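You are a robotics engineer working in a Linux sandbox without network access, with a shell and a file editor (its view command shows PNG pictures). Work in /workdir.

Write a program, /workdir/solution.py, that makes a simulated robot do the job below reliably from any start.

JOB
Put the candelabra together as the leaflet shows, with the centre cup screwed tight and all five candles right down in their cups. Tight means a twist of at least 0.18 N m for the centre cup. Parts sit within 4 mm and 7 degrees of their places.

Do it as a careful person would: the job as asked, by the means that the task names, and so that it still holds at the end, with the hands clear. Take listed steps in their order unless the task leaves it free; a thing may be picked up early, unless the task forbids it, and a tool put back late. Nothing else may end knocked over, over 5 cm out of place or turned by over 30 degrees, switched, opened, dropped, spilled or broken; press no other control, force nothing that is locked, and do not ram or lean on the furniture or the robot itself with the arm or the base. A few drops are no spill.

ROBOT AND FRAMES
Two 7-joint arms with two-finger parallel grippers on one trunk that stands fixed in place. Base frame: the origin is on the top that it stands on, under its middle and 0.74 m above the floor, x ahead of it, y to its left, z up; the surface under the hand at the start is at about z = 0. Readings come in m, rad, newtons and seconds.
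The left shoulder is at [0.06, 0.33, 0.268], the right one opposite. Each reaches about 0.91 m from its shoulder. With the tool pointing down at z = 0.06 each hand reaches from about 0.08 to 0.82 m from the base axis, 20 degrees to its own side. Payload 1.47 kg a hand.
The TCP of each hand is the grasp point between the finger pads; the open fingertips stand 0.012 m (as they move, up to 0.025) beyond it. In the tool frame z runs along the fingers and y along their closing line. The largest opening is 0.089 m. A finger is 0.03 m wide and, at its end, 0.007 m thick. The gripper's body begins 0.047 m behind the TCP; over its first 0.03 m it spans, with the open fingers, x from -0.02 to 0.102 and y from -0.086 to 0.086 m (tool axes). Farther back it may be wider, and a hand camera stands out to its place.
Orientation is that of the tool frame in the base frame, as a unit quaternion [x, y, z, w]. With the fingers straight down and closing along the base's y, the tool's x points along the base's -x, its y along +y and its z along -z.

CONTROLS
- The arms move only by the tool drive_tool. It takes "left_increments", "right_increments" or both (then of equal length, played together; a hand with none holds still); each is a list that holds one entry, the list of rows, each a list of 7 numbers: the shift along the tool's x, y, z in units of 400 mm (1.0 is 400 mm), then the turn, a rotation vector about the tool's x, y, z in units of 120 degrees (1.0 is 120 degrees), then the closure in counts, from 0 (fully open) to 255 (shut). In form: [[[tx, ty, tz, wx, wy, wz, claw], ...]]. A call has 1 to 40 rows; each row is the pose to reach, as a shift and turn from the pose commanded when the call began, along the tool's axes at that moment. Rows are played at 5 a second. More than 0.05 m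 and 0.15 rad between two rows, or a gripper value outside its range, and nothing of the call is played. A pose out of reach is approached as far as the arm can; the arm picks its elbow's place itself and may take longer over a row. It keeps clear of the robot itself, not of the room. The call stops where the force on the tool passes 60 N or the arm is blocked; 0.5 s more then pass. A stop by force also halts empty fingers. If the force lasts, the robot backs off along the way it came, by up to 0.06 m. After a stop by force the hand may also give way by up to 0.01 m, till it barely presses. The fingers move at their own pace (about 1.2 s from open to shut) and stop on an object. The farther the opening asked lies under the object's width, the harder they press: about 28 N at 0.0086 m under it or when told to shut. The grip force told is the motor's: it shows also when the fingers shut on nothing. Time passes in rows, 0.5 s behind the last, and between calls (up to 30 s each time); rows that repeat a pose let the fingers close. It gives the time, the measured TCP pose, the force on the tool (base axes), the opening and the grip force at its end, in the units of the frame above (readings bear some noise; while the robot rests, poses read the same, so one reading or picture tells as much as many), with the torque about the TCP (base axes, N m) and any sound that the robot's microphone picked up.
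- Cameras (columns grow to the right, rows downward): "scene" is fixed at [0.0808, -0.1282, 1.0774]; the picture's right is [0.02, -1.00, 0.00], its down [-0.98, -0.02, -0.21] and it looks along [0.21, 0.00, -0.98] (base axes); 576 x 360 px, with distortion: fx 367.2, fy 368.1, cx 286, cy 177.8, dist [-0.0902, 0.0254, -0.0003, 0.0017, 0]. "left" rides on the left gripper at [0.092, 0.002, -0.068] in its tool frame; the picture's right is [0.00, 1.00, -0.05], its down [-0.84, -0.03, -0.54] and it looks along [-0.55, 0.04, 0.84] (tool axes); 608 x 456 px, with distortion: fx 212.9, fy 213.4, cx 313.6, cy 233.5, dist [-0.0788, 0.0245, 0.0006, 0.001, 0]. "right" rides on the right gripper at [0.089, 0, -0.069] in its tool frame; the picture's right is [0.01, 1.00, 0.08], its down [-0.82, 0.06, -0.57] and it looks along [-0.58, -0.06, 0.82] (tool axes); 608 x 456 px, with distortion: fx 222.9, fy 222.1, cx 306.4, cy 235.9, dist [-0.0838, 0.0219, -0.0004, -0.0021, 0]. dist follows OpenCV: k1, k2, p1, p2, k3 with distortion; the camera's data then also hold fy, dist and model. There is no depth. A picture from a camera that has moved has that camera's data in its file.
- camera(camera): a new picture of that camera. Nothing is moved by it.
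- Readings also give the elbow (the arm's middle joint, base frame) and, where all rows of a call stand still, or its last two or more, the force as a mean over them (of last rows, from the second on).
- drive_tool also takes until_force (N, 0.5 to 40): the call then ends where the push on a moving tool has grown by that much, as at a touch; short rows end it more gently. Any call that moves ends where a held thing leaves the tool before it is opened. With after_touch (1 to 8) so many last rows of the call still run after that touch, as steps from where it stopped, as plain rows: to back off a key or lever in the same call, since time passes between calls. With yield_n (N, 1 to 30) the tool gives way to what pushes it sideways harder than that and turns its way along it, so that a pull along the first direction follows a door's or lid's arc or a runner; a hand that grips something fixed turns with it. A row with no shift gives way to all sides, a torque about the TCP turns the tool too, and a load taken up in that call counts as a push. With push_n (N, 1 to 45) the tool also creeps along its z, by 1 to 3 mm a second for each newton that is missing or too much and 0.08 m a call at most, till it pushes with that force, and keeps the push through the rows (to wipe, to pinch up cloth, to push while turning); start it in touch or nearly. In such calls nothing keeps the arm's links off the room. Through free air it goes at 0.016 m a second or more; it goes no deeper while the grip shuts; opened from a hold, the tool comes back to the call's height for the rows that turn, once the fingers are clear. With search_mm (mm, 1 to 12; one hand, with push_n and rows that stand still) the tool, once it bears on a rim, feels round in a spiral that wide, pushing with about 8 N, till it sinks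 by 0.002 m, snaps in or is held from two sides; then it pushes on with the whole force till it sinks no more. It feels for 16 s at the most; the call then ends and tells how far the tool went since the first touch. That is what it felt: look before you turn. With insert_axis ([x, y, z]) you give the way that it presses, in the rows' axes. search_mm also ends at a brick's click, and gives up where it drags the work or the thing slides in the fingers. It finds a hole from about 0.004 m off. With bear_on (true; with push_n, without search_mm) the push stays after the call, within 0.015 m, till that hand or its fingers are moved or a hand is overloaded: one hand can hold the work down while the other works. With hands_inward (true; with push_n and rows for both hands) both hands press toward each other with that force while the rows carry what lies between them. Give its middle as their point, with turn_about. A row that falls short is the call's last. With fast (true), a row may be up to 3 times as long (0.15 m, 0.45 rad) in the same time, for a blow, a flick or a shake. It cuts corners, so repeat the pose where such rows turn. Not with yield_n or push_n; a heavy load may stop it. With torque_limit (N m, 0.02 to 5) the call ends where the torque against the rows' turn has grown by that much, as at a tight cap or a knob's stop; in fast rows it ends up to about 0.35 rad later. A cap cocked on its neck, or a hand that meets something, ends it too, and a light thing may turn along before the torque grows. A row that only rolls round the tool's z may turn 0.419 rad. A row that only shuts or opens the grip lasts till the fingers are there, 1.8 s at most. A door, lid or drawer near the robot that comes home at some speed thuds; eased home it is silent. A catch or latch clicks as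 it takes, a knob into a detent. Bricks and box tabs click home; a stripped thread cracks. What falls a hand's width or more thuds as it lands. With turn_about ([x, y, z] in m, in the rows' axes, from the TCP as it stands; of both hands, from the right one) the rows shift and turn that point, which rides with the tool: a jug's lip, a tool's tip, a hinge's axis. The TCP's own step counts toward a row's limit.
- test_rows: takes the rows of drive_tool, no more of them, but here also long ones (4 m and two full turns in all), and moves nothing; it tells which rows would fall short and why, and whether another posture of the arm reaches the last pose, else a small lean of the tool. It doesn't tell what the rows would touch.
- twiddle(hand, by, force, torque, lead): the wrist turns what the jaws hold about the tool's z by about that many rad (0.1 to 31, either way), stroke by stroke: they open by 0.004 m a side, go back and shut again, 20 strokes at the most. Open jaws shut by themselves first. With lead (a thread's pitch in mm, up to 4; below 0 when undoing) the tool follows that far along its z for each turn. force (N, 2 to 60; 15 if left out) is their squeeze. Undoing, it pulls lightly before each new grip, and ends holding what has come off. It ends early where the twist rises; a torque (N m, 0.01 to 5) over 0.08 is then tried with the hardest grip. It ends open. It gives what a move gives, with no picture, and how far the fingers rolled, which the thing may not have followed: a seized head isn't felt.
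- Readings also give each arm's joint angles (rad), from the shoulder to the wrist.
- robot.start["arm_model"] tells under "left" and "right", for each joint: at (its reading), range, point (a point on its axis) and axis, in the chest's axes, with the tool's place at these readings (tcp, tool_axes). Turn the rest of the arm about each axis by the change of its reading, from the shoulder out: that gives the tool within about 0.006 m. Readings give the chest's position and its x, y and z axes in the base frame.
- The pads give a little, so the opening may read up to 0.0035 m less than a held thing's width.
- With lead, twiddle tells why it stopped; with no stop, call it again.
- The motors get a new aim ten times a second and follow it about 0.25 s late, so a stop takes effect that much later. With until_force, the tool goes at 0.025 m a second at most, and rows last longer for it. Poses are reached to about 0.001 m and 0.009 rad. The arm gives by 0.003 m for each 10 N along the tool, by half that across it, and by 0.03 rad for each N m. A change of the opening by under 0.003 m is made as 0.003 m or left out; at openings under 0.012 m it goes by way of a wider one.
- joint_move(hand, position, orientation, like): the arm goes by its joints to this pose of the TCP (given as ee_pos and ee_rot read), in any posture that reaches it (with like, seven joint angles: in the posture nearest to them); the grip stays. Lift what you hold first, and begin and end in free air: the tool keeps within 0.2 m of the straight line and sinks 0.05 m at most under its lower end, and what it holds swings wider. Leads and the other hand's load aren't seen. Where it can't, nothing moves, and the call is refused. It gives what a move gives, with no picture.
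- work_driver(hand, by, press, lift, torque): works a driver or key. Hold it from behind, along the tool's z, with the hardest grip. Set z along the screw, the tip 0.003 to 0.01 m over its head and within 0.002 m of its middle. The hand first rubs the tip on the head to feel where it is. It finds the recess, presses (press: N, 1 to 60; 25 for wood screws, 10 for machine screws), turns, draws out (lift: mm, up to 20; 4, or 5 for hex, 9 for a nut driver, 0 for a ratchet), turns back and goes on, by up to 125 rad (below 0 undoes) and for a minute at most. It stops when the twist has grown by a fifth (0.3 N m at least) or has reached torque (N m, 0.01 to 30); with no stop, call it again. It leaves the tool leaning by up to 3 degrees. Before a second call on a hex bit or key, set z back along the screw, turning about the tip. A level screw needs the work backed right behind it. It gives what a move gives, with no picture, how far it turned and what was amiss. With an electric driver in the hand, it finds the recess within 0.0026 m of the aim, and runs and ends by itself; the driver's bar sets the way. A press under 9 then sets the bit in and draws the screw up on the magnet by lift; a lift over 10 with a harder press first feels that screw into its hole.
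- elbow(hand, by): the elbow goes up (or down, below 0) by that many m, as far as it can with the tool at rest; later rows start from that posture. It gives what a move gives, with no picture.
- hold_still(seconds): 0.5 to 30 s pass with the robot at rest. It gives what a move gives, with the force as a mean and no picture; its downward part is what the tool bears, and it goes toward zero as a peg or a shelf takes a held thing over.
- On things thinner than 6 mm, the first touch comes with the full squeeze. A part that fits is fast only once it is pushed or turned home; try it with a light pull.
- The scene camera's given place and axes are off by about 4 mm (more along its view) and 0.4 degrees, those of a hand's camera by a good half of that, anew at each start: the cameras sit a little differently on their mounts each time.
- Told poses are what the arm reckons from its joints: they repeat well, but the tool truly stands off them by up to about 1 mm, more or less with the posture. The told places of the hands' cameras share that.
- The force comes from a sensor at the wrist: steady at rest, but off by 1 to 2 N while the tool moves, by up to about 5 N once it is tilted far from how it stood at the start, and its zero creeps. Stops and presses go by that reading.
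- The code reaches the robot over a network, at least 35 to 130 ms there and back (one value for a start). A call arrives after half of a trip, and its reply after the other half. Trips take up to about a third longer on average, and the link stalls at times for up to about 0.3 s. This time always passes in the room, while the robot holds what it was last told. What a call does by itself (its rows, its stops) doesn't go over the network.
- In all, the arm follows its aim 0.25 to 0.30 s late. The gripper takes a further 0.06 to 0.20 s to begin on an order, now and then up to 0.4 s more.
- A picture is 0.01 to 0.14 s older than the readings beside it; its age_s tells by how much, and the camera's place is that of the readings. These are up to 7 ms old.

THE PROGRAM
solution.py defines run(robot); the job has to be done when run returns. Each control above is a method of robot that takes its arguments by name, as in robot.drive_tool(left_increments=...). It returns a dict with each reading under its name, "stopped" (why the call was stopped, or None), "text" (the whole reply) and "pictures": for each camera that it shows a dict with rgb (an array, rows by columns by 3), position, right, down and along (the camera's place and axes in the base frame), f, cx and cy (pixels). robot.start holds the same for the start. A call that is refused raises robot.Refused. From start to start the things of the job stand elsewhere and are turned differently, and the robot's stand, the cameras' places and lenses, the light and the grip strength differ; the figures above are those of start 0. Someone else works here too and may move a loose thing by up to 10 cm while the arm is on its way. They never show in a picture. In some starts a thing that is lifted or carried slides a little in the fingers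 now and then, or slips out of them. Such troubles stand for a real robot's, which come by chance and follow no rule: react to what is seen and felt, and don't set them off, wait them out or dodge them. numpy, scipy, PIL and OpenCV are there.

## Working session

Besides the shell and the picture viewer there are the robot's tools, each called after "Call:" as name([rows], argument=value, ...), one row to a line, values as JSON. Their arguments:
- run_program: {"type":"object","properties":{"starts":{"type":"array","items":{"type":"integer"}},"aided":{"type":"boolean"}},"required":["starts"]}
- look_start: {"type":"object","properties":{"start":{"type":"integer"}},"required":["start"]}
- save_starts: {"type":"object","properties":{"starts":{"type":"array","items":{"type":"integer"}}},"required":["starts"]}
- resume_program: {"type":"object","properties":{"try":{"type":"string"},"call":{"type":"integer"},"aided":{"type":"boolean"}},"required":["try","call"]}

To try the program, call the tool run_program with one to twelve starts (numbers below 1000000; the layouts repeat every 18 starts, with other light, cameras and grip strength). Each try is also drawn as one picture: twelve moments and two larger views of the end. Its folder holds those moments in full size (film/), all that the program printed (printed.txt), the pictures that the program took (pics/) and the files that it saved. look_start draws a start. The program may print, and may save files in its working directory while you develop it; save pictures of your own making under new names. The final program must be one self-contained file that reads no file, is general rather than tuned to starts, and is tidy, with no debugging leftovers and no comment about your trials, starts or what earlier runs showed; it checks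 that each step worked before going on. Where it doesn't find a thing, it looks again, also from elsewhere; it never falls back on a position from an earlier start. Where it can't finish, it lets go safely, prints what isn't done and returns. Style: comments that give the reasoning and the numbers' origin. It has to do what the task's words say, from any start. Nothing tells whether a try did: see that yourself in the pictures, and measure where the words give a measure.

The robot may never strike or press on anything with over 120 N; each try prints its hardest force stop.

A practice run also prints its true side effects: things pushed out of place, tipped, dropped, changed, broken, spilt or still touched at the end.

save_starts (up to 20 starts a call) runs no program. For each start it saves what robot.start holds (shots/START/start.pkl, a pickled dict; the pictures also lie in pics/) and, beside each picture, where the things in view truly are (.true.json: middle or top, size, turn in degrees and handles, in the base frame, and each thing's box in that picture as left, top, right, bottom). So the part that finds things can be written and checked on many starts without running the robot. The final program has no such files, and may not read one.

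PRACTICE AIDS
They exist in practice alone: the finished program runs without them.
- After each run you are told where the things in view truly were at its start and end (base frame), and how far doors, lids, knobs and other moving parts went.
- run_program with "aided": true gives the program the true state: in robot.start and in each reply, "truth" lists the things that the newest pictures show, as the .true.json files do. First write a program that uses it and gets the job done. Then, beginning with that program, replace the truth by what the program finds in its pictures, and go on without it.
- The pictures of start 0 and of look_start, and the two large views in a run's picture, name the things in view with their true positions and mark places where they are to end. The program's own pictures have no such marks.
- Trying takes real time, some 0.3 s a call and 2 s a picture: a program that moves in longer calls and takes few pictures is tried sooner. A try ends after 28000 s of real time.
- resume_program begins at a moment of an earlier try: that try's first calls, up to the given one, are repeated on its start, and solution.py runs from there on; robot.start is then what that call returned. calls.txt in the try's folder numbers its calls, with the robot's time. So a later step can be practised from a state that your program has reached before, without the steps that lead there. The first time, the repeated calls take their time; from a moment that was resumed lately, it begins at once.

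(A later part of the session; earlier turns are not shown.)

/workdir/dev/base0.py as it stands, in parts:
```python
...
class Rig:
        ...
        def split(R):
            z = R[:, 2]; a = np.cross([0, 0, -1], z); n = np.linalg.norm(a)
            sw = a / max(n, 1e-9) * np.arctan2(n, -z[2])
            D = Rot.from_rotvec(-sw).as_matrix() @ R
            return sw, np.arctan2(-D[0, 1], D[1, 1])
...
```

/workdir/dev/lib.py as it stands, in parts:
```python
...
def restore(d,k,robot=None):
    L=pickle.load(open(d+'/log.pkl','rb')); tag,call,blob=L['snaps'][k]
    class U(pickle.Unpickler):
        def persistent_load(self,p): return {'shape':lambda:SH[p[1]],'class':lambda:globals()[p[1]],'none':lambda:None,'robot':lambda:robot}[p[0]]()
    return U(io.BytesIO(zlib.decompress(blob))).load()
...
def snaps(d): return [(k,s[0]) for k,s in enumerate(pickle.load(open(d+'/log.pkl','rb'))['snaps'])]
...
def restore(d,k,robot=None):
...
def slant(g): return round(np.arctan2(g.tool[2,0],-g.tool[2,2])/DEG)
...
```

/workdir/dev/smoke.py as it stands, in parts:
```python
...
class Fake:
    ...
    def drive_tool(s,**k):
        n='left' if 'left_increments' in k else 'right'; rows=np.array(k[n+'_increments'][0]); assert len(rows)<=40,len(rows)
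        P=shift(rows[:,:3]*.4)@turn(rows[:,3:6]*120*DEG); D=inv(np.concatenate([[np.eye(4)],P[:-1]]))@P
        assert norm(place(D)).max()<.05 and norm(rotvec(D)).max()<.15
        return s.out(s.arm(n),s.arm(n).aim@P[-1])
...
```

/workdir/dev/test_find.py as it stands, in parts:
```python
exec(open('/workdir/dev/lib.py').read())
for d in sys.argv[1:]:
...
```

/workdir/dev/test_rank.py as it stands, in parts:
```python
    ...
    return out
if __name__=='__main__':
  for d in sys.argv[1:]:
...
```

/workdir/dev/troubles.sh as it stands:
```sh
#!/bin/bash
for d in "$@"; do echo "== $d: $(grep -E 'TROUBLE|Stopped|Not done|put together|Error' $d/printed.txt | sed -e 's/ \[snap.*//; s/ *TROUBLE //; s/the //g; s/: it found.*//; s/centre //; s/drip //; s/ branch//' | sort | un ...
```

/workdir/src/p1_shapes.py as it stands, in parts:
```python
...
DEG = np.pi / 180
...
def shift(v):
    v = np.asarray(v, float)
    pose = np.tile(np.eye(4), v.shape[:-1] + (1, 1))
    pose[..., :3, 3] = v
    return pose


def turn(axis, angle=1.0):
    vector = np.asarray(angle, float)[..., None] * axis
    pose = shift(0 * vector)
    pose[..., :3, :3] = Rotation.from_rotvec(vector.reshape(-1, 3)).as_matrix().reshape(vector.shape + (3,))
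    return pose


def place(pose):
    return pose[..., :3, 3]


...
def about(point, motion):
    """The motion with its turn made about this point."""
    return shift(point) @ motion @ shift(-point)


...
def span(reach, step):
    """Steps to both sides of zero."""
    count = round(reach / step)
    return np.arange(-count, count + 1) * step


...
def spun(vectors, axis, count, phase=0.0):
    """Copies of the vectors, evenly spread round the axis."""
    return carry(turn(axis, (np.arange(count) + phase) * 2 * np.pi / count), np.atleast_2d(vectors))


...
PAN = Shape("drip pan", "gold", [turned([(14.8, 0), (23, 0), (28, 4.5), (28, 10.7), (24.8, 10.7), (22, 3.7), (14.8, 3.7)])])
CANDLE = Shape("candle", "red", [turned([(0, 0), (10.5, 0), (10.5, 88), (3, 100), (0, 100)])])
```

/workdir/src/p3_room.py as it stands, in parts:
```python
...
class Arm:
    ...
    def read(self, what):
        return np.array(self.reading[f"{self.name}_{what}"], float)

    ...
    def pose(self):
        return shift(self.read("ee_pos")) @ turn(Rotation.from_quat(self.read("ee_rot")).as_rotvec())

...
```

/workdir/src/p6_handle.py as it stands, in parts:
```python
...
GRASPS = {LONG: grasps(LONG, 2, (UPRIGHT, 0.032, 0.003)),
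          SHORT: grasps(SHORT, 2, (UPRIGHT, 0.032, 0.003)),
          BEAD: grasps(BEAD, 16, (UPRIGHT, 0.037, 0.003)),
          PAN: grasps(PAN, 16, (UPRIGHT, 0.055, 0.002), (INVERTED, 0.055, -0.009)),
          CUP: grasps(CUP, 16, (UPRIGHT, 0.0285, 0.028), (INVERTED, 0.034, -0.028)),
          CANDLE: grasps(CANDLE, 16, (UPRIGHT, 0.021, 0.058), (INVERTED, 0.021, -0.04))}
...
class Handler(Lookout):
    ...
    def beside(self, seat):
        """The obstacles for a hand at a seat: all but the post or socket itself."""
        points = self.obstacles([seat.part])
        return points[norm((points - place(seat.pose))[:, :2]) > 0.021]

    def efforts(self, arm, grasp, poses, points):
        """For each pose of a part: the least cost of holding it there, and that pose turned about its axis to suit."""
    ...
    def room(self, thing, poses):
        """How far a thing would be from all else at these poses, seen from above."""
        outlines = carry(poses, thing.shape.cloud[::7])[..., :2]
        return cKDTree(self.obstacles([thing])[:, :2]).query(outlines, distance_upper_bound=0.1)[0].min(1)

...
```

```bash
cd /workdir && cat src/p3_room.py
```

```text
# ---------------------------------------------------------------------------
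# The table and what stands on it
# ---------------------------------------------------------------------------

class Table:
    """Wherever a camera has seen cloth, the sight line is free. All else counts as taken."""

    CELL = 0.01
    TALLEST = 0.28  # the leaflet, at 0.265, is the tallest thing on the table
    BASE = 0.11  # the radius of the arms' bases, which stand on it and may hide its corners

    def __init__(self, shoulders):
        self.level = -0.005  # midway in the range that the robot's stand allows, till it is felt
        self.shoulders = np.array(shoulders)
        self.xs, self.ys = 0.35 + span(0.75, self.CELL), span(1.0, self.CELL)  # all that the arms reach
        self.cells = lattice(self.xs, self.ys, [0.0])
        self.heights = np.full(len(self.cells), self.TALLEST)
        self.edges = None

    def carve(self, view):
        for height in np.arange(0, self.TALLEST - 0.01, 0.02):
            open_cells = np.flatnonzero(self.heights > height)
            pixels = view.project(self.cells[open_cells] + (self.level + height) * Z)
            framed = view.frames(pixels)
            column, row = pixels[framed].round().astype(int).T
            self.heights[open_cells[framed][view.cloth[row, column] > 0]] = height
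        bare = ndimage.binary_opening((self.heights == 0).reshape(len(self.xs), -1), np.ones((4, 4)))
        corners = np.vstack([self.cells[bare.ravel()], *(self.shoulders + spun(self.BASE * X, Z, 8))])
        self.edges = ConvexHull(corners[:, :2]).equations

    def inset(self, points):
        """How far points lie within the table's outline. Any side may be a wall, but for those behind the robot."""
        beyond = points[..., :2] @ self.edges[:, :2].T + self.edges[:, 2]
        return -np.where((self.edges[:, 0] < -0.3) & (points[..., 2:3] > self.TALLEST), -1, beyond).max(-1)

    def height_at(self, point):
        return self.heights[norm((self.cells - point)[:, :2]).argmin()]

    def claim(self, thing):
        """Take a recognised part off the map; from now on its own shape stands for it."""
        # A standing candle has its block, 24 mm high, for up to 45 mm round it.
        in_block = thing.shape is CANDLE and thing.pose[2, 2] > 0.9
        close = np.flatnonzero(norm((self.cells - thing.middle)[:, :2]) < 0.2)
        close = close[cKDTree(thing.cloud[:, :2]).query(self.cells[close, :2])[0] < (0.045 if in_block else 0.025)]
        self.heights[close] = np.minimum(self.heights[close], 0.024 * in_block)

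    def clutter(self):
        """Surface points of all that the map holds."""
        heights = self.heights * (self.inset(self.cells) > 0)
        lowest = ndimage.minimum_filter(heights.reshape(len(self.xs), -1), 3).ravel()
        layers = [self.cells[(lowest < z) & (z < heights)] + z * Z for z in np.arange(0.01, self.TALLEST, 0.02)]
        return np.concatenate(layers + [(self.cells + heights[:, None] * Z)[heights > 0]]) + self.level * Z


# ---------------------------------------------------------------------------
# The arms
# ---------------------------------------------------------------------------

DOWN = turn(Y, np.pi)
ROW_SHIFT, ROW_TURN = 0.02, 0.1  # an easy pace, at 5 rows a second


class Trouble(Exception):
    """A step did not work out."""


class NoWay(Trouble):
    """A move was not made, so nothing has been disturbed."""


class Hopeless(Exception):
    """Trying again is of no use."""


def pinch(gap, margin):
    """A cost that is 0 with the margin kept and 1 at touch."""
    return (1 - gap / margin).clip(0, None) ** 2


TOO_RISKY = 1.25  # a little over 1, since the hand and the map are modelled on the large side


def box_gap(points, boxes):
    """Each point's distance from the nearest box; below zero inside."""
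    beyond = np.maximum(boxes[:, None, 0] - points, points - boxes[:, None, 1])
    return (norm(beyond.clip(0, None)) + beyond.max(-1).clip(None, 0)).min(0)


def straight(start, goal, step):
    """Poses a row apart, from start (left out) to goal."""
    move = inv(start) @ goal
    rows = int(max(norm(place(move)) / step, norm(rotvec(move)) / ROW_TURN)) + 1
    shares = np.arange(1, rows + 1) / rows
    return start @ shift(shares[:, None] * place(move)) @ turn(rotvec(move), shares)


def legs(a, b, step):
    """Joint angles from a (left out) to b; the last joint has a short lever and may go thrice as far."""
    return np.linspace(a, b, int(np.ceil((abs(b - a) / (1, 1, 1, 1, 1, 1, 3)).max() / step)) + 1)[1:]


class Arm:
    def __init__(self, robot, name):
        self.robot, self.name, self.reading = robot, name, robot.start
        model, chest = robot.start["arm_model"][name], shift(robot.start["chest position"])
        chest[:3, :3] = np.transpose(robot.start["chest axes"])
        self.rest, self.range = np.array(model["at"]), np.array(model["range"])
        self.pivots, self.axes = carry(chest, np.array(model["point"])), unit(np.array(model["axis"]) @ chest[:3, :3].T)
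        self.rest_tool = shift(model["tcp"])
        self.rest_tool[:3, :3] = np.transpose(model["tool_axes"])
        self.rest_tool = chest @ self.rest_tool
        self.shoulder = self.pivots[0]
        self.mount = Mount()
        self.aim, self.claw = self.pose, 0
        # The thing in the hand, the grasp chosen, its true pose in the tool frame, and the opening at which it was taken.
        self.held, self.grasp, self.grip, self.width = None, None, None, 0.0
        self.tried = []  # tool poses that it has gone for in the present step
        self.first_view = self.look()
        self.eye = carry(inv(self.pose), self.first_view.eye)

    def read(self, what):
        return np.array(self.reading[f"{self.name}_{what}"], float)

    @property
    def pose(self):
        return shift(self.read("ee_pos")) @ turn(Rotation.from_quat(self.read("ee_rot")).as_rotvec())

    @property
    def opening(self):
        return float(self.read("opening"))

    def look(self):
        picture = self.robot.camera(camera=self.name)["pictures"][self.name]
        return View(picture, self.mount, self.pose, self.opening)

    def chain(self, angles):
        """Tool poses, joint pivots and joint axes for rows of joint angles."""
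        pose, pivots, axes = shift(0 * angles[:, :3]), [], []
        for pivot, axis, angle in zip(self.pivots, self.axes, (angles - self.rest).T):
            pivots.append(pose[:, :3, :3] @ pivot + place(pose))
            axes.append(pose[:, :3, :3] @ axis)
            pose = pose @ about(pivot, turn(axis, angle))
        return pose @ self.rest_tool, np.stack(pivots, 1), np.stack(axes, 1)

    def solve(self, poses):
        """Joint angles for tool poses with the elbow up (third joint at 0), and by how much they miss."""
        bearing = heading(place(poses) - 0.25 * poses[:, :3, 2] - self.shoulder)
        side = np.sign(self.axes[0, 2])  # the arms mirror each other
        angles = np.tile([0, 0, 0, 1.2, 0, 1.2, 0.0], (len(poses), 1))
        angles[:, 0] = side * bearing
        angles[:, 6] = side * (bearing - heading(poses[:, :3, 1]) - np.pi / 2)
        for _ in range(14):
            tool, pivots, axes = self.chain(angles)
            error = np.hstack([place(poses) - place(tool), 0.3 * rotvec(poses @ inv(tool))])
            jacobian = np.dstack([np.cross(axes, place(tool)[:, None] - pivots), 0.3 * axes])
            jacobian[:, 2] = 0
            step = (jacobian @ np.linalg.solve(jacobian.swapaxes(1, 2) @ jacobian + 1e-4 * np.eye(6), error[..., None]))[..., 0]
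            angles += step / np.maximum(1, abs(step).max(1, keepdims=True) / 0.4)
        return wrap(angles), norm(error)

    def balls(self, angles):
        """The arm as spheres (x, y, z, radius): upper arm and elbow, forearm and wrist, hand, camera."""
        tool, pivots, _ = self.chain(angles)
        shoulder, elbow, wrist, flange = pivots[:, 0], pivots[:, 3], pivots[:, 5], pivots[:, 6]
        eye = tool[:, :3, :3] @ self.eye + place(tool)
        spheres = [(a + share * (b - a), radius) for a, b, sizes in (
            (shoulder, elbow, {0: 0.11, 0.35: 0.08, 0.7: 0.09, 1: 0.11}),
            (elbow, wrist, {0.25: 0.08, 0.5: 0.06, 0.75: 0.06, 1: 0.07}),
            (flange, place(tool), {-0.6: 0.06, 0: 0.06, 0.5: 0.08, 0.9: 0.05})) for share, radius in sizes.items()]
        return np.stack([np.c_[centre, np.full(len(angles), radius)] for centre, radius in spheres + [(eye, 0.035)]], 1)

    def note(self, reading, aim=None):
        """Take in a reply. Tells why the arm stopped early, or None."""
        self.reading = reading
        # Rows count from the commanded pose, which the motors follow in steps of 1 mm and 0.5 degrees.
        # Keeping track of it avoids adding up these roundings.
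        self.aim = self.pose if aim is None or self.miss(aim) > 4 * MM else aim
        if self.held:
            self.held.pose = self.pose @ self.grip
            if self.opening < self.width - 3 * MM:
                lost, self.held = self.held, None
                raise Trouble(f"the {lost.shape.name} slipped out of the {self.name} hand")
        return reading["stopped"]

    def miss(self, goal):
        return apart(self.pose, goal)

    def drive(self, poses, **options):
        moves = inv(self.aim) @ poses
        rows = np.c_[place(moves) / 0.4, rotvec(moves) / (120 * DEG), np.full(len(moves), self.claw)]
        return self.note(self.robot.drive_tool(**{f"{self.name}_increments": [rows.tolist()]}, **options), poses[-1])

    def move(self, goal):
        if self.drive(np.concatenate([straight(self.aim, goal, ROW_SHIFT), [goal]])) or self.miss(goal) > 0.01:
            raise Trouble(f"the {self.name} hand was held up")

    def feel(self, goal, force, step=4 * MM):
        """Move toward a pose till the push has grown by so many newtons. Tells whether it did."""
        start, way = self.aim, place(goal) - place(self.aim)
        if not self.drive(straight(start, goal, max(step, norm(way) / 39)), until_force=force):
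            return False
        self.aim = shift(unit(way) * (unit(way) @ (place(self.pose) - place(goal)))) @ goal
        return True

    def press(self, force, seconds, wring=0.0, **options):
        """Push along the tool with that force, following whatever gives way, and roll to and fro by wring."""
        rolls = wring * np.sin(np.arange(1, round(5 * seconds) + 1) * np.pi / 4)
        self.drive(self.aim @ turn(Z, rolls), push_n=force, **options)
        self.aim = self.pose

    def swing(self, goal, angles):
        try:
            reply = self.robot.joint_move(hand=self.name, position=place(goal).tolist(), like=angles.tolist(),
                                          orientation=Rotation.from_matrix(goal[:3, :3]).as_quat().tolist())
        except self.robot.Refused as refusal:
            raise NoWay(f"the {self.name} arm refused a move: {refusal}") from refusal
        if self.note(reply, goal):
            raise Trouble(f"the {self.name} arm did not get there: {reply['stopped']}")

    def open_to(self, opening):
        self.claw = int(np.clip(255 * (1 - opening / WIDEST), 0, 255))
        self.drive(np.array([self.aim] * 2))


class Planner:
    """Moves the arms clear of the table, the things on it and each other."""

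    def __init__(self, robot):
        self.robot, self.arms = robot, [Arm(robot, name) for name in ("left", "right")]
        self.table, self.things = Table([arm.shoulder for arm in self.arms]), []
        for view in [View(robot.start["pictures"]["scene"], Mount())] + [arm.first_view for arm in self.arms]:
            self.table.carve(view)

    def other(self, arm):
        return self.arms[arm is self.arms[0]]

    def obstacles(self, skip=()):
        return np.concatenate([self.table.clutter()] + [thing.cloud for thing in self.things if thing not in skip])

    def judge(self, arm, opening, points, alone=False):
        """A function that gives the risk of tool poses: 0 is easy, from 1 on something touches or is out of reach.

        points are the obstacles on the table. alone leaves out the hand's load and the other arm, which will make room.
        """
        bodies = [(np.eye(4), hand_boxes(opening))]
        if arm.held and not alone:
            bodies.append((arm.grip, np.array([[arm.held.shape.low, arm.held.shape.high]])))
        corners = np.concatenate([carry(frame, lattice(*box.T)) for frame, boxes in bodies for box in boxes])
        tree = cKDTree(points)
        # The camera pole at the origin and the arms' columns are higher than the table's map.
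        balls = [(0, 0, z, 0.05) for z in np.arange(0.05, 0.9, 0.05)]
        balls += [(*a.shoulder[:2], z, 0.065) for a in self.arms for z in np.arange(0.05, 0.3, 0.05)]
        rival = self.other(arm).balls(self.other(arm).read("joint angles")[None])[0]
        balls = np.vstack([balls, rival[:1] if alone else rival])

        def gap(pose, spots):
            return np.min([box_gap(carry(inv(pose @ frame), spots), boxes) for frame, boxes in bodies], axis=0)

        def risk(poses, angles=None):
            angles, miss = arm.solve(poses) if angles is None else (angles, np.zeros(len(poses)))
            spare = np.minimum(angles - arm.range[:, 0], arm.range[:, 1] - angles)
            links, outer = arm.balls(angles)[:, 2:9], carry(poses, corners)
            centres, radii = links[:, 2:, :3], links[:, 2:, 3]  # of the forearm and wrist
            cost = norm(np.transpose([
                np.minimum(miss / MM, 10),
                pinch(spare, 0.45).sum(1),  # near a joint's end the elbow swings out
                pinch(2.75 - angles[:, 3], 0.4) + pinch(angles[:, 5] - 0.1, 0.4),  # a straight elbow or wrist is singular
                pinch(2.2 - abs(angles[:, 4]), 0.7),
                pinch((norm(centres[:, :, None] - balls[:, :3]) - radii[..., None] - balls[:, 3]).min((1, 2)), 0.03),
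                pinch((tree.query(centres, distance_upper_bound=0.15)[0] - radii).min(1), 0.03),
                pinch((self.table.inset(links) - links[..., 3]).min(1) + 0.02, 0.04),
                pinch(self.table.inset(outer).min(1) + 0.01, 0.04),
                pinch(outer[..., 2].min(1) - self.table.level, 1.5 * MM),
                pinch(carry(poses, arm.eye[None])[:, 0, 2] - 0.02 - self.table.level, 0.015)]))
            for index in np.flatnonzero(cost < 5):
                pose = poses[index]
                near = points[((points > outer[index].min(0) - 0.02) & (points < outer[index].max(0) + 0.02)).all(1)]
                cost[index] = norm([cost[index], pinch(gap(pose, near).min(initial=1), 0.02),
                                    pinch((gap(pose, balls[:, :3]) - balls[:, 3]).min(), 0.03)])
            return cost

        return risk

    def routes(self, arm, goal):
        """Ways to a goal as lists of joint angles, the plainest and lowest first."""
        ends = np.array([arm.pose, goal])
        now, end = arm.read("joint angles"), arm.solve(ends)[0][1]
        floors = [0] + [z for z in (0.17, 0.23, 0.29, 0.35, 0.42) if z > ends[:, 2, 3].min()]
        # A detour rolls the hand at one spot of the way only, drawn in toward the shoulder and away from walls.
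        for detour, floor in itertools.product([None, *lattice((0.5, 0, 1), (0, 0.1, 0.2))], floors):
            lifts = (floor - ends[:, 2, 3]).clip(0, None)
            corners, miss = arm.solve(shift(lifts[:, None] * Z) @ ends)
            a, b = np.where(lifts[:, None] > 0, corners, [now, end])
            route = [now, a, b, end]
            if detour is not None:
                spot = arm.chain((a + detour[0] * (b - a))[None])[0]
                via, miss = arm.solve(shift(detour[1] * unit((arm.shoulder - place(spot)) * (1, 1, 0))) @ spot)
                route[2:2] = np.r_[via[0, :6], a[6]], np.r_[via[0, :6], b[6]]
            if miss.max() < MM:
                yield route

    def travel(self, arm, goal, yielding=False):
        """Long moves go by the joints: along rows the arm would swing its elbow out as the hand turns."""
        if not yielding:
            self.make_room(arm, goal)
        risk = self.judge(arm, arm.opening, self.obstacles([arm.held]))
        best, least = None, 1
        for route in self.routes(arm, goal):
            angles = np.concatenate([route[:1]] + [legs(a, b, 0.06) for a, b in zip(route, route[1:])])
            risks = risk(arm.chain(angles)[0], angles)
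            # A tight start or goal is no fault of the way; what counts is a risk that rises in between.
            worst = (risks - np.maximum(np.minimum.accumulate(risks), np.minimum.accumulate(risks[::-1])[::-1])).max()
            if worst < least - 0.05 and risks[-1] < TOO_RISKY:
                best, least = route, worst
            if least < 0.1:
                break
        if best is None:
            raise NoWay(f"no free way for the {arm.name} hand")
        for angles in np.concatenate([legs(a, b, 1.0) for a, b in zip(best, best[1:])])[:-1]:
            arm.swing(arm.chain(angles[None])[0][0], angles)
        arm.swing(goal, best[-1])

    def make_room(self, arm, goal):
        """Take the other arm away from this one's way to a goal."""
        ways = [np.linspace(*arm.solve(shift(rise * Z) @ np.array([arm.pose, goal]))[0], 6) for rise in (0, 0.15)]
        self.park(self.other(arm), arm.balls(np.concatenate(ways)).reshape(-1, 4))

    def park(self, arm, busy):
        """If an arm is near these spheres, draw it in, high up by its shoulder."""
        def crowding(angles):
            balls = arm.balls(angles)[:, 2:, None]
            return pinch((norm(balls[..., :3] - busy[:, :3]) - balls[..., 3] - busy[:, 3]).min((1, 2)), 0.25)

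        now = crowding(arm.read("joint angles")[None])[0]
        if now < 0.3:
            return
        outward = np.sign(arm.shoulder[1]) * np.arange(-40, 121, 20) * DEG  # never behind the camera pole
        bearing, radius, height, roll = lattice(outward, (0.23, 0.32), (0.34, 0.48, 0.62), span(1.6, 1.6)).T
        spots = (shift(arm.shoulder * (1, 1, 0)) @ turn(Z, bearing) @ shift(np.c_[radius, 0 * radius, height])
                 @ turn(Z, np.pi + roll) @ DOWN)
        crowded, risk = crowding(arm.solve(spots)[0]), self.judge(arm, arm.opening, self.obstacles())(spots)
        cost = crowded + risk + 0.3 * height + 0.1 * arm.miss(spots)
        for index in np.argsort(cost)[:12]:
            if risk[index] < 0.7 and crowded[index] < 0.8 * now:
                with contextlib.suppress(NoWay):
                    self.travel(arm, spots[index], yielding=True)
                    return

    def look_at(self, point, distance, arms=None, bearing=None):
        """A picture of a point from above, by the hand that gets there best; None if neither does.

        With a bearing the camera stands 25 degrees off the vertical to that side.
        """
        yaw, lean, slant = lattice(np.arange(12) * 30 * DEG, (0, 20 * DEG), (15 * DEG, 25 * DEG, 35 * DEG)).T
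        # The fingers hide what lies more than 40 degrees from the tool's axis.
        rays = np.c_[-np.sin(slant), 0 * slant, np.cos(slant)]
        poses = shift(point) @ turn(Z, yaw) @ turn(Y, lean) @ DOWN
        sight = -(poses[:, :3, :3] @ rays[..., None])[..., 0]
        wanted = Z if bearing is None else (turn(Z, bearing) @ turn(Y, 25 * DEG))[:3, 2]
        options = []
        for arm in arms or [arm for arm in self.arms if not arm.held]:
            spots = poses @ shift(-distance * rays - arm.eye)
            risk = self.judge(arm, WIDEST, self.obstacles(), alone=True)(spots)
            cost = risk + 0.5 * norm(sight - wanted) + 0.2 * abs(slant - 25 * DEG) + 0.2 * arm.miss(spots)
            options += [(cost[i], arm, spots[i]) for i in np.argsort(cost)[:2] if risk[i] < 0.7]
        for _, arm, spot in sorted(options, key=lambda option: option[0]):
            with contextlib.suppress(NoWay):
                self.travel(arm, spot)
                if arm.claw:
                    arm.open_to(WIDEST)
                view = arm.look()
                self.table.carve(view)
                return view
        return None
```

```bash
cd /workdir && cat src/p5_look.py
```

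```text
# ---------------------------------------------------------------------------
# Looking round
# ---------------------------------------------------------------------------

KIT = {LONG: 1, SHORT: 1, PAN: 4, BEAD: 1, CANDLE: 5, CUP: 1}
BRANCHES = (LONG, SHORT)
# The least agreement at which a part counts as seen: well over half of what it gives in its true place.
SEEN = {FOOT: 0.3, LONG: 0.3, SHORT: 0.3, PAN: 0.5, BEAD: 0.42, CANDLE: 0.47, CUP: 0.28}
STUD_TOP = 0.161


def upright(thing):
    return thing.pose[2, 2] > 0.9


def round_from_above(thing):
    return thing.shape not in BRANCHES and abs(thing.pose[2, 2]) > 0.9


def plumb(arm, point):
    """The tool at that point, straight down and rolled as it is now."""
    return shift(point) @ turn(Z, heading(arm.pose[:3, 1]) - np.pi / 2) @ DOWN


class Lookout(Planner):
    """Finds the parts and keeps their places up to date."""

    def __init__(self, robot):
        super().__init__(robot)
        self.foot, self.built = None, []  # built: the foot and all that is on it

    def look_round(self):
        """Roll each hand on the spot, to learn how far the table extends before the arms go anywhere."""
        for arm in self.arms:
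            start = arm.pose
            for roll in (110 * DEG, -110 * DEG):
                with contextlib.suppress(NoWay):
                    self.travel(arm, start @ turn(Z, roll), yielding=True)
                    self.table.carve(arm.look())

    def survey(self, again):
        """Pictures of the whole table; each time again they are taken from another side."""
        views, bearing = [], again * 2.1 if again else None
        for arm in self.arms[::-1]:
            for row, y in enumerate((0.09, 0.29, 0.5)):
                for x in (0.58, 0.38, 0.18)[::(-1) ** row]:
                    point = np.array([x, np.sign(arm.shoulder[1]) * y, self.table.level])
                    if self.table.inset(point) > 0:
                        views.append(self.look_at(point, 0.4, [arm], bearing) or self.look_at(point, 0.45, None, bearing))
        return [view for view in views if view]

    def circle(self, point, distances, arms=None):
        """Pictures of a point from all round, one for each distance."""
        views = (self.look_at(point, distance, arms, 2 * np.pi * index / len(distances))
                 for index, distance in enumerate(distances))
        return [view for view in views if view]

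    def identify(self, thing):
        """Tell from close by how a part lies, and how well it agrees then."""
        shape, others = thing.shape, [t for t in self.things if t is not thing]
        close = max(0.2, 2 * shape.radius)
        views = self.circle(thing.middle, [close] * 3) or self.circle(thing.middle, [close + 0.1] * 3)
        stride, swing = (np.pi, 6 * DEG) if shape in BRANCHES else (60 * DEG, 30 * DEG)  # a branch's line is plain from afar
        fits = []
        for rest, period in RESTS[shape] if views else ():
            for yaw in heading(thing.pose[:3, 0]) + np.arange(0, period or 1, stride):
                pose = shift(thing.middle) @ turn(Z, yaw) @ rest @ shift(-shape.middle)
                guess = Thing(shape, rested(shape, pose, self.table.level))
                # The rarer ways to lie have to fit clearly better. Candles are mostly propped up, by their block.
                doubt = 0.06 * (rest is INVERTED)
                fits.append((track([guess], views, others, 0.024, swing * bool(period)), doubt, copy.copy(guess)))
                if shape is not FOOT and fits[-1][0] > 0.4 * max(fit[0] for fit in fits):
                    fits.append((prop_up(guess, views, others), doubt + 0.1 * (shape is not CANDLE), guess))
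        possible = [(score, doubt, guess.pose) for score, doubt, guess in fits
                    if guess.cloud[:, 2].min() > self.table.level - 3 * MM and not pierces(guess, others)]
        score, _, thing.pose = max(possible, key=lambda fit: fit[0] - fit[1], default=(0, 0, thing.pose))
        return score

    def find(self, wanted, views, fallen=False):
        """Those parts of the wanted shapes that the pictures show; they join the known things."""
        plan, found = Plan(self.table, views, self.things), []
        for shape in (shape for shape in (FOOT, *KIT) if shape in wanted):
            count, refuted = wanted.count(shape), []
            for score, thing in candidates(shape, plan, views, self.things):
                if count == 0 or len(refuted) == 4:
                    break
                # A fallen part may lie on one of another kind.
                if score < SEEN[shape] / 3 or hugs(thing, refuted + [t for t in self.things if t.shape is shape or not fallen]):
                    continue
                proposal = copy.copy(thing)
                self.things.append(thing)
                if fallen or shape is CUP or score < SEEN[shape] or not upright(thing):
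                    score = self.identify(thing)
                elif shape is CANDLE:  # the holes of its block end 4 mm above the table
                    thing.pose = shift(4 * MM * Z) @ thing.pose
                if score < SEEN[shape] + 0.15 * hugs(thing, self.things):
                    self.things.remove(thing)
                    refuted.append(proposal)
                else:
                    self.table.claim(thing)
                    found.append(thing)
                    count -= 1
        return found

    def has_strayed(self, thing, views):
        """Whether the pictures show that a thing is gone from its place. If it was only nudged, they are followed."""
        shown, others, nudged = clearest(thing, views, 4), [t for t in self.things if t is not thing], copy.copy(thing)
        if len(shown) < 2:
            return False
        score = track([nudged], shown, others, 0.012, 0 if round_from_above(thing) else 0.012 / thing.shape.radius)
        if score > SEEN[thing.shape] and apart(nudged.pose, thing.pose) > 5 * MM:
            thing.pose = nudged.pose
        return score < 0.8 * SEEN[thing.shape]

    def find_again(self, thing):
        """The pose of a thing that isn't where it was: look close by first, then all over the table."""
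        last = thing.middle * (1, 1, 0) + self.table.level * Z
        for attempt in range(4):
            # While the hands look for it, it stays among the obstacles.
            views = self.survey(attempt - 1) if attempt else self.circle(last, [0.42] * 4)
            # In falling, it may have knocked others out of place.
            lost = [thing] + [t for t in self.things if t not in self.built + [thing]
                              and (attempt or norm(t.middle - last) < 0.3) and self.has_strayed(t, views)]
            everything, poses = self.things, {}
            self.things = [t for t in everything if t not in lost + self.built * (thing is self.foot)]
            try:
                found = self.find([t.shape for t in lost], views, fallen=thing is not self.foot)
            finally:
                self.things = everything
            for old, new in sorted(itertools.product(lost, found), key=lambda pair: norm(pair[0].middle - pair[1].middle)):
                if old.shape is new.shape and old not in poses and new in found:
                    poses[old] = new.pose
                    found.remove(new)
            for stray in lost[1:]:
                stray.pose = poses.get(stray, stray.pose)
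            if thing in poses:
                return poses[thing]
        raise Hopeless(f"the {thing.shape.name} is nowhere to be seen")

    def sight_post(self, views):
        """Find which way the foot's square post faces."""
        post = [view.near(carry(self.foot.pose, 0.125 * Z), 0.03) for view in views]
        poses = self.foot.pose @ turn(Z, np.arange(-45, 45, 3) * DEG)
        scores = [agreement([Thing(FOOT, pose)], post)[0] for pose in poses]
        self.foot.pose = poses[ndimage.gaussian_filter1d(scores, 1, mode="wrap").argmax()]
        refine([self.foot], post, [0, 0, 0, 0, 0, 2 * DEG], reaches=(2, 1.5))

    def circle_post(self, arms=None):
        """Five sides, so that each picture sees the square at another angle."""
        return self.circle(carry(self.foot.pose, 0.13 * Z), (0.22, 0.15, 0.22, 0.15, 0.22), arms)

    def feel_level(self, arm):
        """Touch the foot's stud with the shut fingers: that gives the table's level."""
        over = plumb(arm, carry(self.foot.pose, (STUD_TOP + fingertip(0)) * Z))
        self.travel(arm, shift(0.02 * Z) @ over)
        arm.open_to(0)
        touched = arm.feel(shift(-0.008 * Z) @ over, 2, step=MM)
        level = place(arm.pose)[2] - fingertip(0) - STUD_TOP
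        arm.move(shift(0.03 * Z) @ over)
        if not touched:
            raise Trouble("the foot's stud is not where it was seen")
        self.table.level, self.foot.pose = level, rested(FOOT, self.foot.pose, level)

    def calibrate(self):
        """Learn how each hand's camera sits, from pictures all round the foot."""
        foot, taken = self.foot, []
        for arm in sorted(self.arms, key=lambda arm: norm(arm.shoulder - foot.middle)):
            arm.mount.error = np.eye(4)
            views = self.circle_post([arm])
            if len(views) < 2:
                continue
            seek([foot], views, 0.012)
            for _ in range(2):
                refine([foot], views, [5 * MM, 5 * MM, 5 * MM * (not taken), 0, 0, 0], mount=arm.mount, reaches=(5, 3, 2, 1.5))
                if not taken:
                    self.sight_post(views)
            if min(agreement([foot], [view])[0] for view in views) < SEEN[FOOT]:
                raise Trouble("the foot can't be made out clearly")
            if not taken:
                self.feel_level(arm)
                refine([foot], views, [2 * MM, 2 * MM, 0, 0, 0, 0], mount=arm.mount)
            taken += views
        self.sight_post(taken)

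    def missing(self):
        return [shape for shape, count in KIT.items() for _ in range(count - sum(t.shape is shape for t in self.things))]

    def take_stock(self):
        """Find the foot, calibrate on it, then find the other parts."""
        views = [arm.first_view for arm in self.arms]
        self.look_round()
        for again in range(4):
            with contextlib.suppress(Trouble):
                views = self.survey(again) + views * (again == 0)
                if not self.built:
                    self.things = []
                    for self.foot in self.find([FOOT], views):
                        self.calibrate()
                        self.built = [self.foot]
                if self.built and len(self.missing()) == len(self.find(self.missing(), views)):
                    return
        raise Hopeless("not found: " + ", ".join(shape.name for shape in (self.missing() if self.built else [FOOT])))

    def sight_stand(self, views):
        """Bring the place of the foot and all on it up to date. Tells whether it is still about there."""
        if not views:
            return False
        before = [thing.pose for thing in self.built]
        seek(self.built, views, 0.012, others=self.things)
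        for thing in self.built:
            if thing.shape in BRANCHES:  # each has 6 degrees of play to either side on the post
                group = [thing] + [t for t in self.built if abs(carry(inv(thing.pose), t.middle)[0]) > 0.05]
                swings = about(thing.middle, turn(Z, span(14 * DEG, 0.5 * DEG)))
                best = swings[agreement(group, views, swings, self.things, blur=1).argmax()]
                for member in group:
                    member.pose = best @ member.pose
                refine(group, views, [0, 0, 0, 0, 0, DEG], self.things, reaches=(2.5, 1.5))
        if track(self.built, views, self.things, 0, DEG * (len(self.built) > 1)) > SEEN[FOOT]:
            return True
        for thing, pose in zip(self.built, before):
            thing.pose = pose
        return False

    def regain_stand(self):
        """Make sure of the stand's place after a mishap, which may have shifted or turned it."""
        if self.sight_stand(self.circle(self.foot.middle, [0.35] * 2)):
            return
        motion = shift(place(self.find_again(self.foot)) - place(self.foot.pose))
        for thing in self.built:
            thing.pose = motion @ thing.pose
        bare = len(self.built) == 1
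        views = self.circle_post() if bare else self.circle(self.foot.middle, [0.35] * 3)
        if views:
            track(self.built, views, self.things, 0.004, 0 if bare else np.pi)
        if not self.sight_stand(views):
            raise Trouble("the foot can't be made out clearly")
        if bare:
            self.sight_post(views)
```

```bash
cd /workdir && ls runs | tail -40 && ls runs/024_start3 && dev/troubles.sh runs/024_start* && ls shots/3 shots/3/pics
```

```text
019_start4
020_start1
020_start4
021_start0
021_start10
021_start11
021_start12
021_start13
021_start2
021_start3
021_start5
021_start6
021_start7
021_start8
021_start9
022_start12
023_start1
023_start12
023_start14
023_start15
023_start16
023_start17
023_start18
023_start2
023_start26
023_start3
023_start4
023_start6
024_start14
024_start16
024_start17
024_start18
024_start19
024_start21
024_start22
024_start26
024_start3
024_start32
024_start33
024_start35
calls.txt
film
film.png
log.pkl
pics
printed.txt
solution.py
== runs/024_start14: 1 The candelabra is put together.;1 candle slipped out of right hand;1 left arm refused a move;1 no free way for left hand; | short carry,centre carry,bead carry,drip carry,drip carry,candle carry,candle carry,candle carry,candle carry,candle carry,
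== runs/024_start16: 1 The candelabra is put together.;1 bead slipped out of right hand;2 no free way for left hand; | bead carry,candle carry,candle carry,candle carry,candle carry,
== runs/024_start17: 1 The candelabra is put together.;1 right hand met something on its way to pan; | centre carry,centre carry,
== runs/024_start18: 1 The candelabra is put together.;1 cup does not get tight;1 neither hand gets at long; | centre carry,long carry,candle carry,candle carry,candle carry,candle carry,candle carry,
== runs/024_start19: 1 The candelabra is put together.;1 no free way for left hand;1 pan is not between fingers as it should be;1 right arm refused a move; | bead carry,centre carry,centre carry,long carry,drip carry,
== runs/024_start21: 1 Not done: a candle is not in its place; a candle is not in its place; a candle is not in its place; a candle is not in its place;1 Stopped: neither hand gets at candle;11 left arm refused a move;1 long is not where it was;10 neither hand gets at candle;1 neither hand gets at short;9 no free way for left hand;1 short slipped out of left hand; | drip carry,long carry,bead carry,short carry,nudge branch 0.02],nudge branch 0.02],nudge branch 0.02],nudge branch 0.02],short drag,short carry,centre carry,drip carry,drip carry,candle carry,nudge from 0.02],nudge from 0.01],
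== runs/024_start22: 1 The candelabra is put together.;1 pan is not between fingers as it should be; | candle carry,candle carry,
== runs/024_start26: 1 The candelabra is put together.; | centre carry,bead carry,drip carry,drip carry,candle carry,candle carry,candle carry,candle carry,
== runs/024_start3: 1 Not done: a candle is not in its place; a candle is not in its place; a candle is not in its place; a candle is not in its place;1 Stopped: neither hand gets at candle;9 left arm refused a move;12 neither hand gets at candle;9 no free way for left hand;2 no way to place of pan;1 pan slipped out of left hand; | drip carry,long carry,bead carry,short carry,centre carry,drip carry,drip carry,candle carry,
== runs/024_start32: 1 The candelabra is put together.;1 left arm refused a move;1 long slipped out of left hand;3 no free way for left hand;1 pan slipped out of right hand;1 short is not where it was; | short carry,short carry,centre carry,bead carry,drip carry,drip carry,candle carry,candle carry,candle carry,candle carry,candle carry,
== runs/024_start33: 1 The candelabra is put together.;1 pan slipped out of left hand; | drip carry,candle carry,
== runs/024_start35: 1 The candelabra is put together.;4 left hand was held up;1 right arm refused a move;2 right hand met something on its way to pan; | centre carry,centre carry,centre carry,drip carry,
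shots/3:
pics
start.pkl

shots/3/pics:
000_left.json
000_left.png
000_left.true.json
000_right.json
000_right.png
000_right.true.json
000_scene.json
000_scene.png
000_scene.true.json
```

View /workdir/shots/3/pics/000_scene.png

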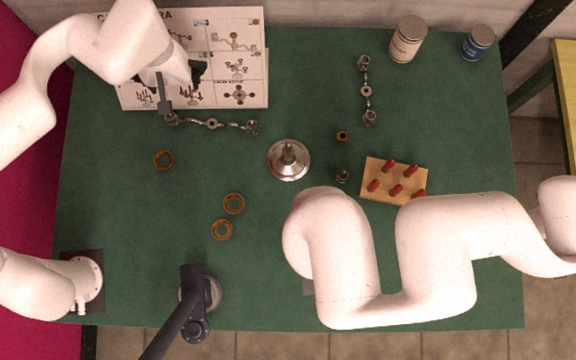

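```bash
cd /workdir && cat > dev/test_seats.py <<'EOF'
exec(open('dev/lib.py').read())
LAY={}
for d in sorted(glob.glob('runs/02[134]_start*')): LAY[int(d.split('start')[1])%18]=d
def stretch(job,seat):
    poses=about(place(job.foot.pose),turn(Z,span(8*DEG,8*DEG)))@seat.pose
    pts=job.beside(seat)
    return np.array([job.efforts(a,GRASPS[seat.part.shape][0],poses,pts)[0] for a in job.arms])
def reh(job):
    before=[s.part.pose for s in job.seats]; r=[]
    for s in job.seats:
        r.append(stretch(job,s)); s.part.pose=s.pose
    for s,p in zip(job.seats,before): s.part.pose=p
    return np.array(r)
if __name__=='__main__':
  for L in map(int,sys.argv[1:]):
    job,_=restore(LAY[L],0)
    home=job.foot.pose; print('layout',L,LAY[L],place(home),job.arms[0].range[3])
    for st in [0*X,*spun(0.035*X,Z,8)[:,0]]:
        out=[]
        for yaw in (0,np.pi/2):
            job.foot.pose=shift(st)@home@turn(Z,yaw); t=time.time(); r=reh(job)
            out.append('max %.2f sum %.1f L%d R%d'%(r.min(1).max(),r.min(1).max(1).sum(),(r[:,0].max(1)<2).sum(),(r[:,1].max(1)<2).sum()))
        print('  ',(st*1000).round(),' | '.join(out),'room %.3f'%job.room(job.foot,job.foot.pose[None])[0],'%.1fs'%(time.time()-t))
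EOF
python3 dev/test_seats.py 3 14 7 0
```

```text
Traceback (most recent call last):
  File "/workdir/dev/test_seats.py", line 17, in <module>
    home=job.foot.pose; print('layout',L,LAY[L],place(home),job.arms[0].range[3])
         ^^^^^^^^^^^^^
AttributeError: 'NoneType' object has no attribute 'pose'
```

```bash
cd /workdir && sed -i "s/job,_=restore(LAY\[L\],0)/job,_=restore(LAY[L],[k for k,t in snaps(LAY[L]) if t in ('set_aside','advance')][0])/" dev/test_seats.py && python3 dev/test_seats.py 3 14 7 0
```

```text
layout 3 runs/024_start3 [ 0.33 -0.26 -0.  ] [-0.05  3.16]
   [0. 0. 0.] max 10.63 sum 23.3 L7 R8 | max 10.41 sum 14.1 L7 R9 room 0.056 2.1s
   [35.  0.  0.] max 10.83 sum 23.1 L5 R11 | max 10.42 sum 13.3 L5 R12 room 0.031 2.2s
   [25. 25.  0.] max 10.77 sum 12.5 L8 R11 | max 0.96 sum 2.9 L8 R12 room 0.022 2.3s
   [ 0. 35.  0.] max 0.77 sum 2.9 L11 R10 | max 1.11 sum 3.6 L10 R10 room 0.034 2.4s
   [-25.  25.   0.] max 11.42 sum 25.1 L9 R7 | max 1.35 sum 4.5 L10 R7 room 0.056 2.2s
   [-35.   0.   0.] max 13.43 sum 28.2 L8 R7 | max 10.47 sum 24.1 L8 R5 room 0.039 2.1s
   [-25. -25.   0.] max 12.28 sum 27.8 L6 R7 | max 11.20 sum 26.3 L5 R6 room 0.045 2.0s
   [ -0. -35.   0.] max 12.48 sum 38.4 L3 R8 | max 10.71 sum 27.0 L3 R9 room 0.046 1.9s
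   [ 25. -25.   0.] max 10.99 sum 25.6 L3 R11 | max 10.42 sum 15.6 L3 R11 room 0.056 2.1s
layout 14 runs/024_start32 [ 0.37 -0.26 -0.01] [-0.05  3.16]
   [0. 0. 0.] max 10.49 sum 13.9 L5 R12 | max 11.00 sum 13.3 L6 R11 room 0.039 2.3s
   [35.  0.  0.] max 10.40 sum 12.9 L4 R12 | max 10.43 sum 22.6 L4 R11 room 0.005 2.4s
   [25. 25.  0.] max 0.75 sum 2.3 L7 R12 | max 10.53 sum 12.0 L7 R11 room 0.015 2.4s
   [ 0. 35.  0.] max 0.93 sum 2.9 L8 R12 | max 0.56 sum 1.9 L9 R11 room 0.039 2.4s
   [-25.  25.   0.] max 1.20 sum 3.9 L8 R12 | max 0.86 sum 2.7 L9 R11 room 0.058 2.4s
   [-35.   0.   0.] max 10.40 sum 13.6 L7 R8 | max 10.71 sum 14.4 L8 R9 room 0.045 2.2s
   [-25. -25.   0.] max 10.50 sum 16.3 L5 R9 | max 11.37 sum 25.9 L5 R8 room 0.024 2.1s
   [ -0. -35.   0.] max 10.54 sum 16.8 L2 R11 | max 11.02 sum 26.5 L2 R11 room 0.032 2.1s
   [ 25. -25.   0.] max 10.54 sum 14.7 L2 R12 | max 10.73 sum 24.8 L2 R11 room 0.020 1.9s
layout 7 runs/021_start7 [ 0.3   0.18 -0.  ] [-0.05  3.16]
   [0. 0. 0.] max 10.38 sum 11.4 L8 R11 | max 0.24 sum 1.0 L8 R12 room 0.024 2.3s
   [35.  0.  0.] max 10.49 sum 11.3 L10 R11 | max 0.79 sum 1.6 L10 R11 room 0.004 2.5s
   [25. 25.  0.] max 11.44 sum 23.4 L9 R9 | max 1.03 sum 2.2 L9 R10 room 0.000 2.5s
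   [ 0. 35.  0.] max 11.02 sum 23.2 L7 R10 | max 1.29 sum 3.0 L7 R10 room 0.000 2.3s
   [-25.  25.   0.] max 11.14 sum 22.9 L7 R10 | max 10.41 sum 12.5 L6 R11 room 0.001 2.2s
   [-35.   0.   0.] max 11.06 sum 22.7 L7 R11 | max 0.41 sum 2.0 L6 R13 room 0.010 2.2s
   [-25. -25.   0.] max 0.78 sum 2.0 L7 R13 | max 0.14 sum 0.9 L7 R13 room 0.028 2.3s
   [ -0. -35.   0.] max 0.09 sum 0.8 L10 R13 | max 0.09 sum 0.8 L11 R13 room 0.022 2.4s
   [ 25. -25.   0.] max 0.09 sum 0.9 L10 R13 | max 0.11 sum 0.9 L11 R13 room 0.003 2.4s
layout 0 runs/024_start18 [ 0.37 -0.18 -0.  ] [-0.05  3.16]
   [0. 0. 0.] max 0.76 sum 2.1 L10 R11 | max 1.22 sum 2.9 L10 R13 room 0.034 2.3s
   [35.  0.  0.] max 0.39 sum 1.5 L9 R12 | max 0.70 sum 2.0 L9 R13 room 0.046 2.2s
   [25. 25.  0.] max 0.24 sum 1.3 L10 R12 | max 0.59 sum 1.9 L10 R13 room 0.065 2.4s
   [ 0. 35.  0.] max 0.24 sum 1.3 L12 R12 | max 0.60 sum 1.6 L12 R13 room 0.046 2.4s
   [-25.  25.   0.] max 0.42 sum 1.5 L12 R11 | max 0.89 sum 2.0 L12 R11 room 0.041 2.6s
   [-35.   0.   0.] max 0.56 sum 1.8 L11 R11 | max 10.55 sum 12.8 L10 R11 room 0.038 2.3s
   [-25. -25.   0.] max 1.15 sum 2.9 L9 R11 | max 10.69 sum 12.9 L10 R11 room 0.012 2.2s
   [ -0. -35.   0.] max 0.83 sum 2.4 L8 R11 | max 1.25 sum 3.1 L8 R12 room 0.001 2.1s
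   [ 25. -25.   0.] max 0.53 sum 1.8 L8 R12 | max 0.87 sum 2.4 L8 R13 room 0.019 2.2s
```

```bash
cd /workdir && cat > dev/test_seats2.py <<'EOF'
__name__='x'
exec(open('dev/test_seats.py').read())
def stretch(job,seat):
    poses=about(place(job.foot.pose),turn(Z,span(8*DEG,8*DEG)))@seat.pose
    pts=job.beside(seat)
    return np.array([[job.efforts(a,g,poses,pts)[0].max() for g in GRASPS[seat.part.shape][:5]] for a in job.arms])
for s in (PAN,CANDLE): print([slant(g) for g in GRASPS[s]])
for L in map(int,sys.argv[1:]):
    job,_=restore(LAY[L],[k for k,t in snaps(LAY[L]) if t in ('set_aside','advance')][0])
    home=job.foot.pose; print('layout',L,LAY[L],place(home))
    for yaw in (0,np.pi/2):
        job.foot.pose=home@turn(Z,yaw); r=reh(job)
        for s,x in zip(job.seats,r):
            if x[:,0].min()>0.4: print('  ',yaw>0,s.part.shape.name,x[0].clip(0,9),x[1].clip(0,9))
EOF
python3 dev/test_seats2.py 3 14 7 0 2 13; sed -n 1,60p src/p2_edges.py
```

```text
[0, 12, -12, 22, -22, 32, -32, 41, -41, 52, 62, -62, 90, -90, 180, -168, 168, -158, 158, -148, 148, -139, 139, -128, -118, 118, -90, 90]
[0, 12, -12, 22, -22, 32, -32, 41, -41, 52, 62, -62, 90, -90, 180, -168, 168, -158, 158, -148, 148, -139, 139, -128, -118, 118, -90, 90]
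layout 3 runs/024_start3 [ 0.33 -0.26 -0.  ]
   False drip pan [9.   1.09 0.62 0.96 9.  ] [9. 9. 9. 9. 9.]
   False drip pan [9.   9.   9.   0.25 0.33] [0.78 0.39 0.39 0.28 0.27]
   False candle [9.   0.65 0.32 0.56 0.25] [9.   9.   1.43 1.14 1.  ]
   True drip pan [9.   9.   9.   0.26 9.  ] [0.89 0.41 0.41 0.29 0.27]
   True drip pan [9.   0.71 0.18 0.46 0.3 ] [9.   9.   1.41 1.08 0.94]
   True candle [9. 9. 9. 9. 9.] [0.46 0.21 0.18 0.23 0.23]
   True candle [9.   0.17 0.2  0.23 0.24] [1.24 0.74 0.67 0.56 0.45]
layout 14 runs/024_start32 [ 0.37 -0.26 -0.01]
   False centre cup [9.   0.17 0.17 0.24 0.24] [0.53 0.25 0.2  0.24 0.23]
   False drip pan [9.   9.   9.   0.29 9.  ] [0.67 0.32 0.32 0.24 0.24]
   False drip pan [9.   0.17 0.18 0.24 0.3 ] [9.   1.16 1.05 0.84 0.69]
   False candle [9.   0.18 0.18 0.24 0.25] [1.05 0.6  0.5  0.43 0.32]
   True centre cup [9.   0.17 0.17 0.24 0.24] [0.53 0.25 0.2  0.24 0.23]
   True drip pan [9.   9.   9.   0.27 0.33] [0.57 0.29 0.29 0.24 0.24]
   True candle [9.   0.18 0.19 0.24 0.25] [9.   1.24 1.15 0.93 0.74]
layout 7 runs/021_start7 [ 0.3   0.18 -0.  ]
   False candle [9.   1.35 1.26 1.03 0.84] [9.   0.21 0.16 0.24 0.22]
layout 0 runs/024_start18 [ 0.37 -0.18 -0.  ]
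   False drip pan [9.   0.23 0.24 0.29 0.33] [0.76 0.37 0.33 0.25 0.24]
   True drip pan [9.   0.24 0.53 0.31 0.78] [1.22 0.57 0.55 0.45 0.34]
   True candle [9.   0.24 0.27 0.3  0.3 ] [0.66 0.29 0.23 0.25 0.21]
layout 2 runs/023_start2 [ 0.41  0.17 -0.  ]
   False drip pan [0.48 0.2  0.15 0.2  0.23] [9.   0.18 0.17 0.23 0.29]
   True drip pan [0.93 0.4  0.45 0.3  0.35] [9.   0.18 0.48 0.24 0.64]
   True candle [0.48 0.19 0.16 0.2  0.19] [9.   0.18 0.18 0.24 0.24]
layout 13 runs/021_start13 [ 0.4   0.17 -0.  ]
   False drip pan [0.58 0.28 0.18 0.21 0.23] [9.   0.17 0.17 0.23 0.29]
   True drip pan [1.1  0.49 0.5  0.39 0.48] [9.   0.18 0.48 0.24 0.64]
   True candle [0.59 0.24 0.19 0.23 0.19] [9.   0.18 0.18 0.24 0.24]


# ---------------------------------------------------------------------------
# The hand, as boxes in the tool frame
# ---------------------------------------------------------------------------

WIDEST = 0.0888


def fingertip(opening):
    """How far the fingertips stand beyond the TCP: they swing on 55 mm links."""
    return np.sqrt(0.055 ** 2 - (opening / 2 - 0.009) ** 2) - 0.0297


def hand_boxes(opening):
    """Low and high corners; the first six boxes are the fingers."""
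    half, tip = opening / 2, fingertip(opening)
    finger = np.array([[(-0.016, half, tip - 0.036), (0.016, half + 0.012, tip)],
                       [(-0.016, half - 0.003, tip - 0.05), (0.016, half + 0.024, tip - 0.036)],
                       [(-0.016, half - 0.003, -0.09), (0.016, half + 0.04, tip - 0.05)]])
    body = [[(-0.029, -0.052, -0.15), (0.029, 0.052, -0.047)],
            [(-0.04, -0.045, -0.29), (0.04, 0.045, -0.14)],  # wrist
            [(0.07, -0.016, -0.1), (0.112, 0.016, -0.06)],  # camera
            [(0.03, -0.006, -0.13), (0.08, 0.006, -0.085)],  # its bracket
            [(-0.055, -0.016, -0.12), (-0.03, 0.016, -0.084)]]  # the box on the hand's back
    return np.concatenate([finger, np.sort(finger * (1, -1, 1), axis=1), body])


# ---------------------------------------------------------------------------
# Pictures, and fitting the shapes to their edges. Polished metal takes any
# colour from its surroundings, so places are measured by edges alone.
# ---------------------------------------------------------------------------

class Thing:
    def __init__(self, shape, pose):
        self.shape, self.pose = shape, pose

    @property
    def middle(self):
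        return carry(self.pose, self.shape.middle)

    @property
    def cloud(self):
        return carry(self.pose, self.shape.cloud)


class Mount:
    """How a camera truly sits against its told pose."""

    def __init__(self):
        self.error = np.eye(4)


def sample(image, pixels):
    count = pixels.size // 2
    sheet = np.resize(pixels.astype(np.float32), (count // 512 + 1, 512, 2))  # OpenCV takes at most 32767 rows
    values = cv2.remap(image, sheet, None, cv2.INTER_LINEAR).reshape(sheet.size // 2, -1)
    return values[:count].reshape(pixels.shape[:-1] + image.shape[2:])
```

```bash
cd /workdir && cat > solution.py <<'EOF'
import numpy as np
def run(robot):
    p0=np.array(robot.start['left_ee_pos']); print(p0, robot.start['left_ee_rot'])
    for opts,rows in ((dict(push_n=3,insert_axis=[0.5,0,0.866]),[[0]*7]*5),
                      (dict(push_n=3,insert_axis=[0.5,0,0.866],turn_about=[0,0,0.02]),[[0,0,0,0.5*a,0,0.866*a,0] for a in 0.1*np.sin(np.arange(1,9)*np.pi/4)]),
                      (dict(push_n=3,insert_axis=[0.5,0,0.866],bear_on=True),[[0]*7]*3)):
        try:
            r=robot.drive_tool(left_increments=[rows],**opts)
            p=np.array(r['left_ee_pos']); print(opts,p-p0,r['left_ee_rot'],r['stopped'],r['text'][:300]); p0=p
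        except robot.Refused as e: print('refused',e)
EOF
head -5 runs/024_start3/calls.txt
```

```text
1 0.1 s camera
2 0.1 s camera
3 2.7 s joint_move
4 5.6 s joint_move
5 6.4 s joint_move
```

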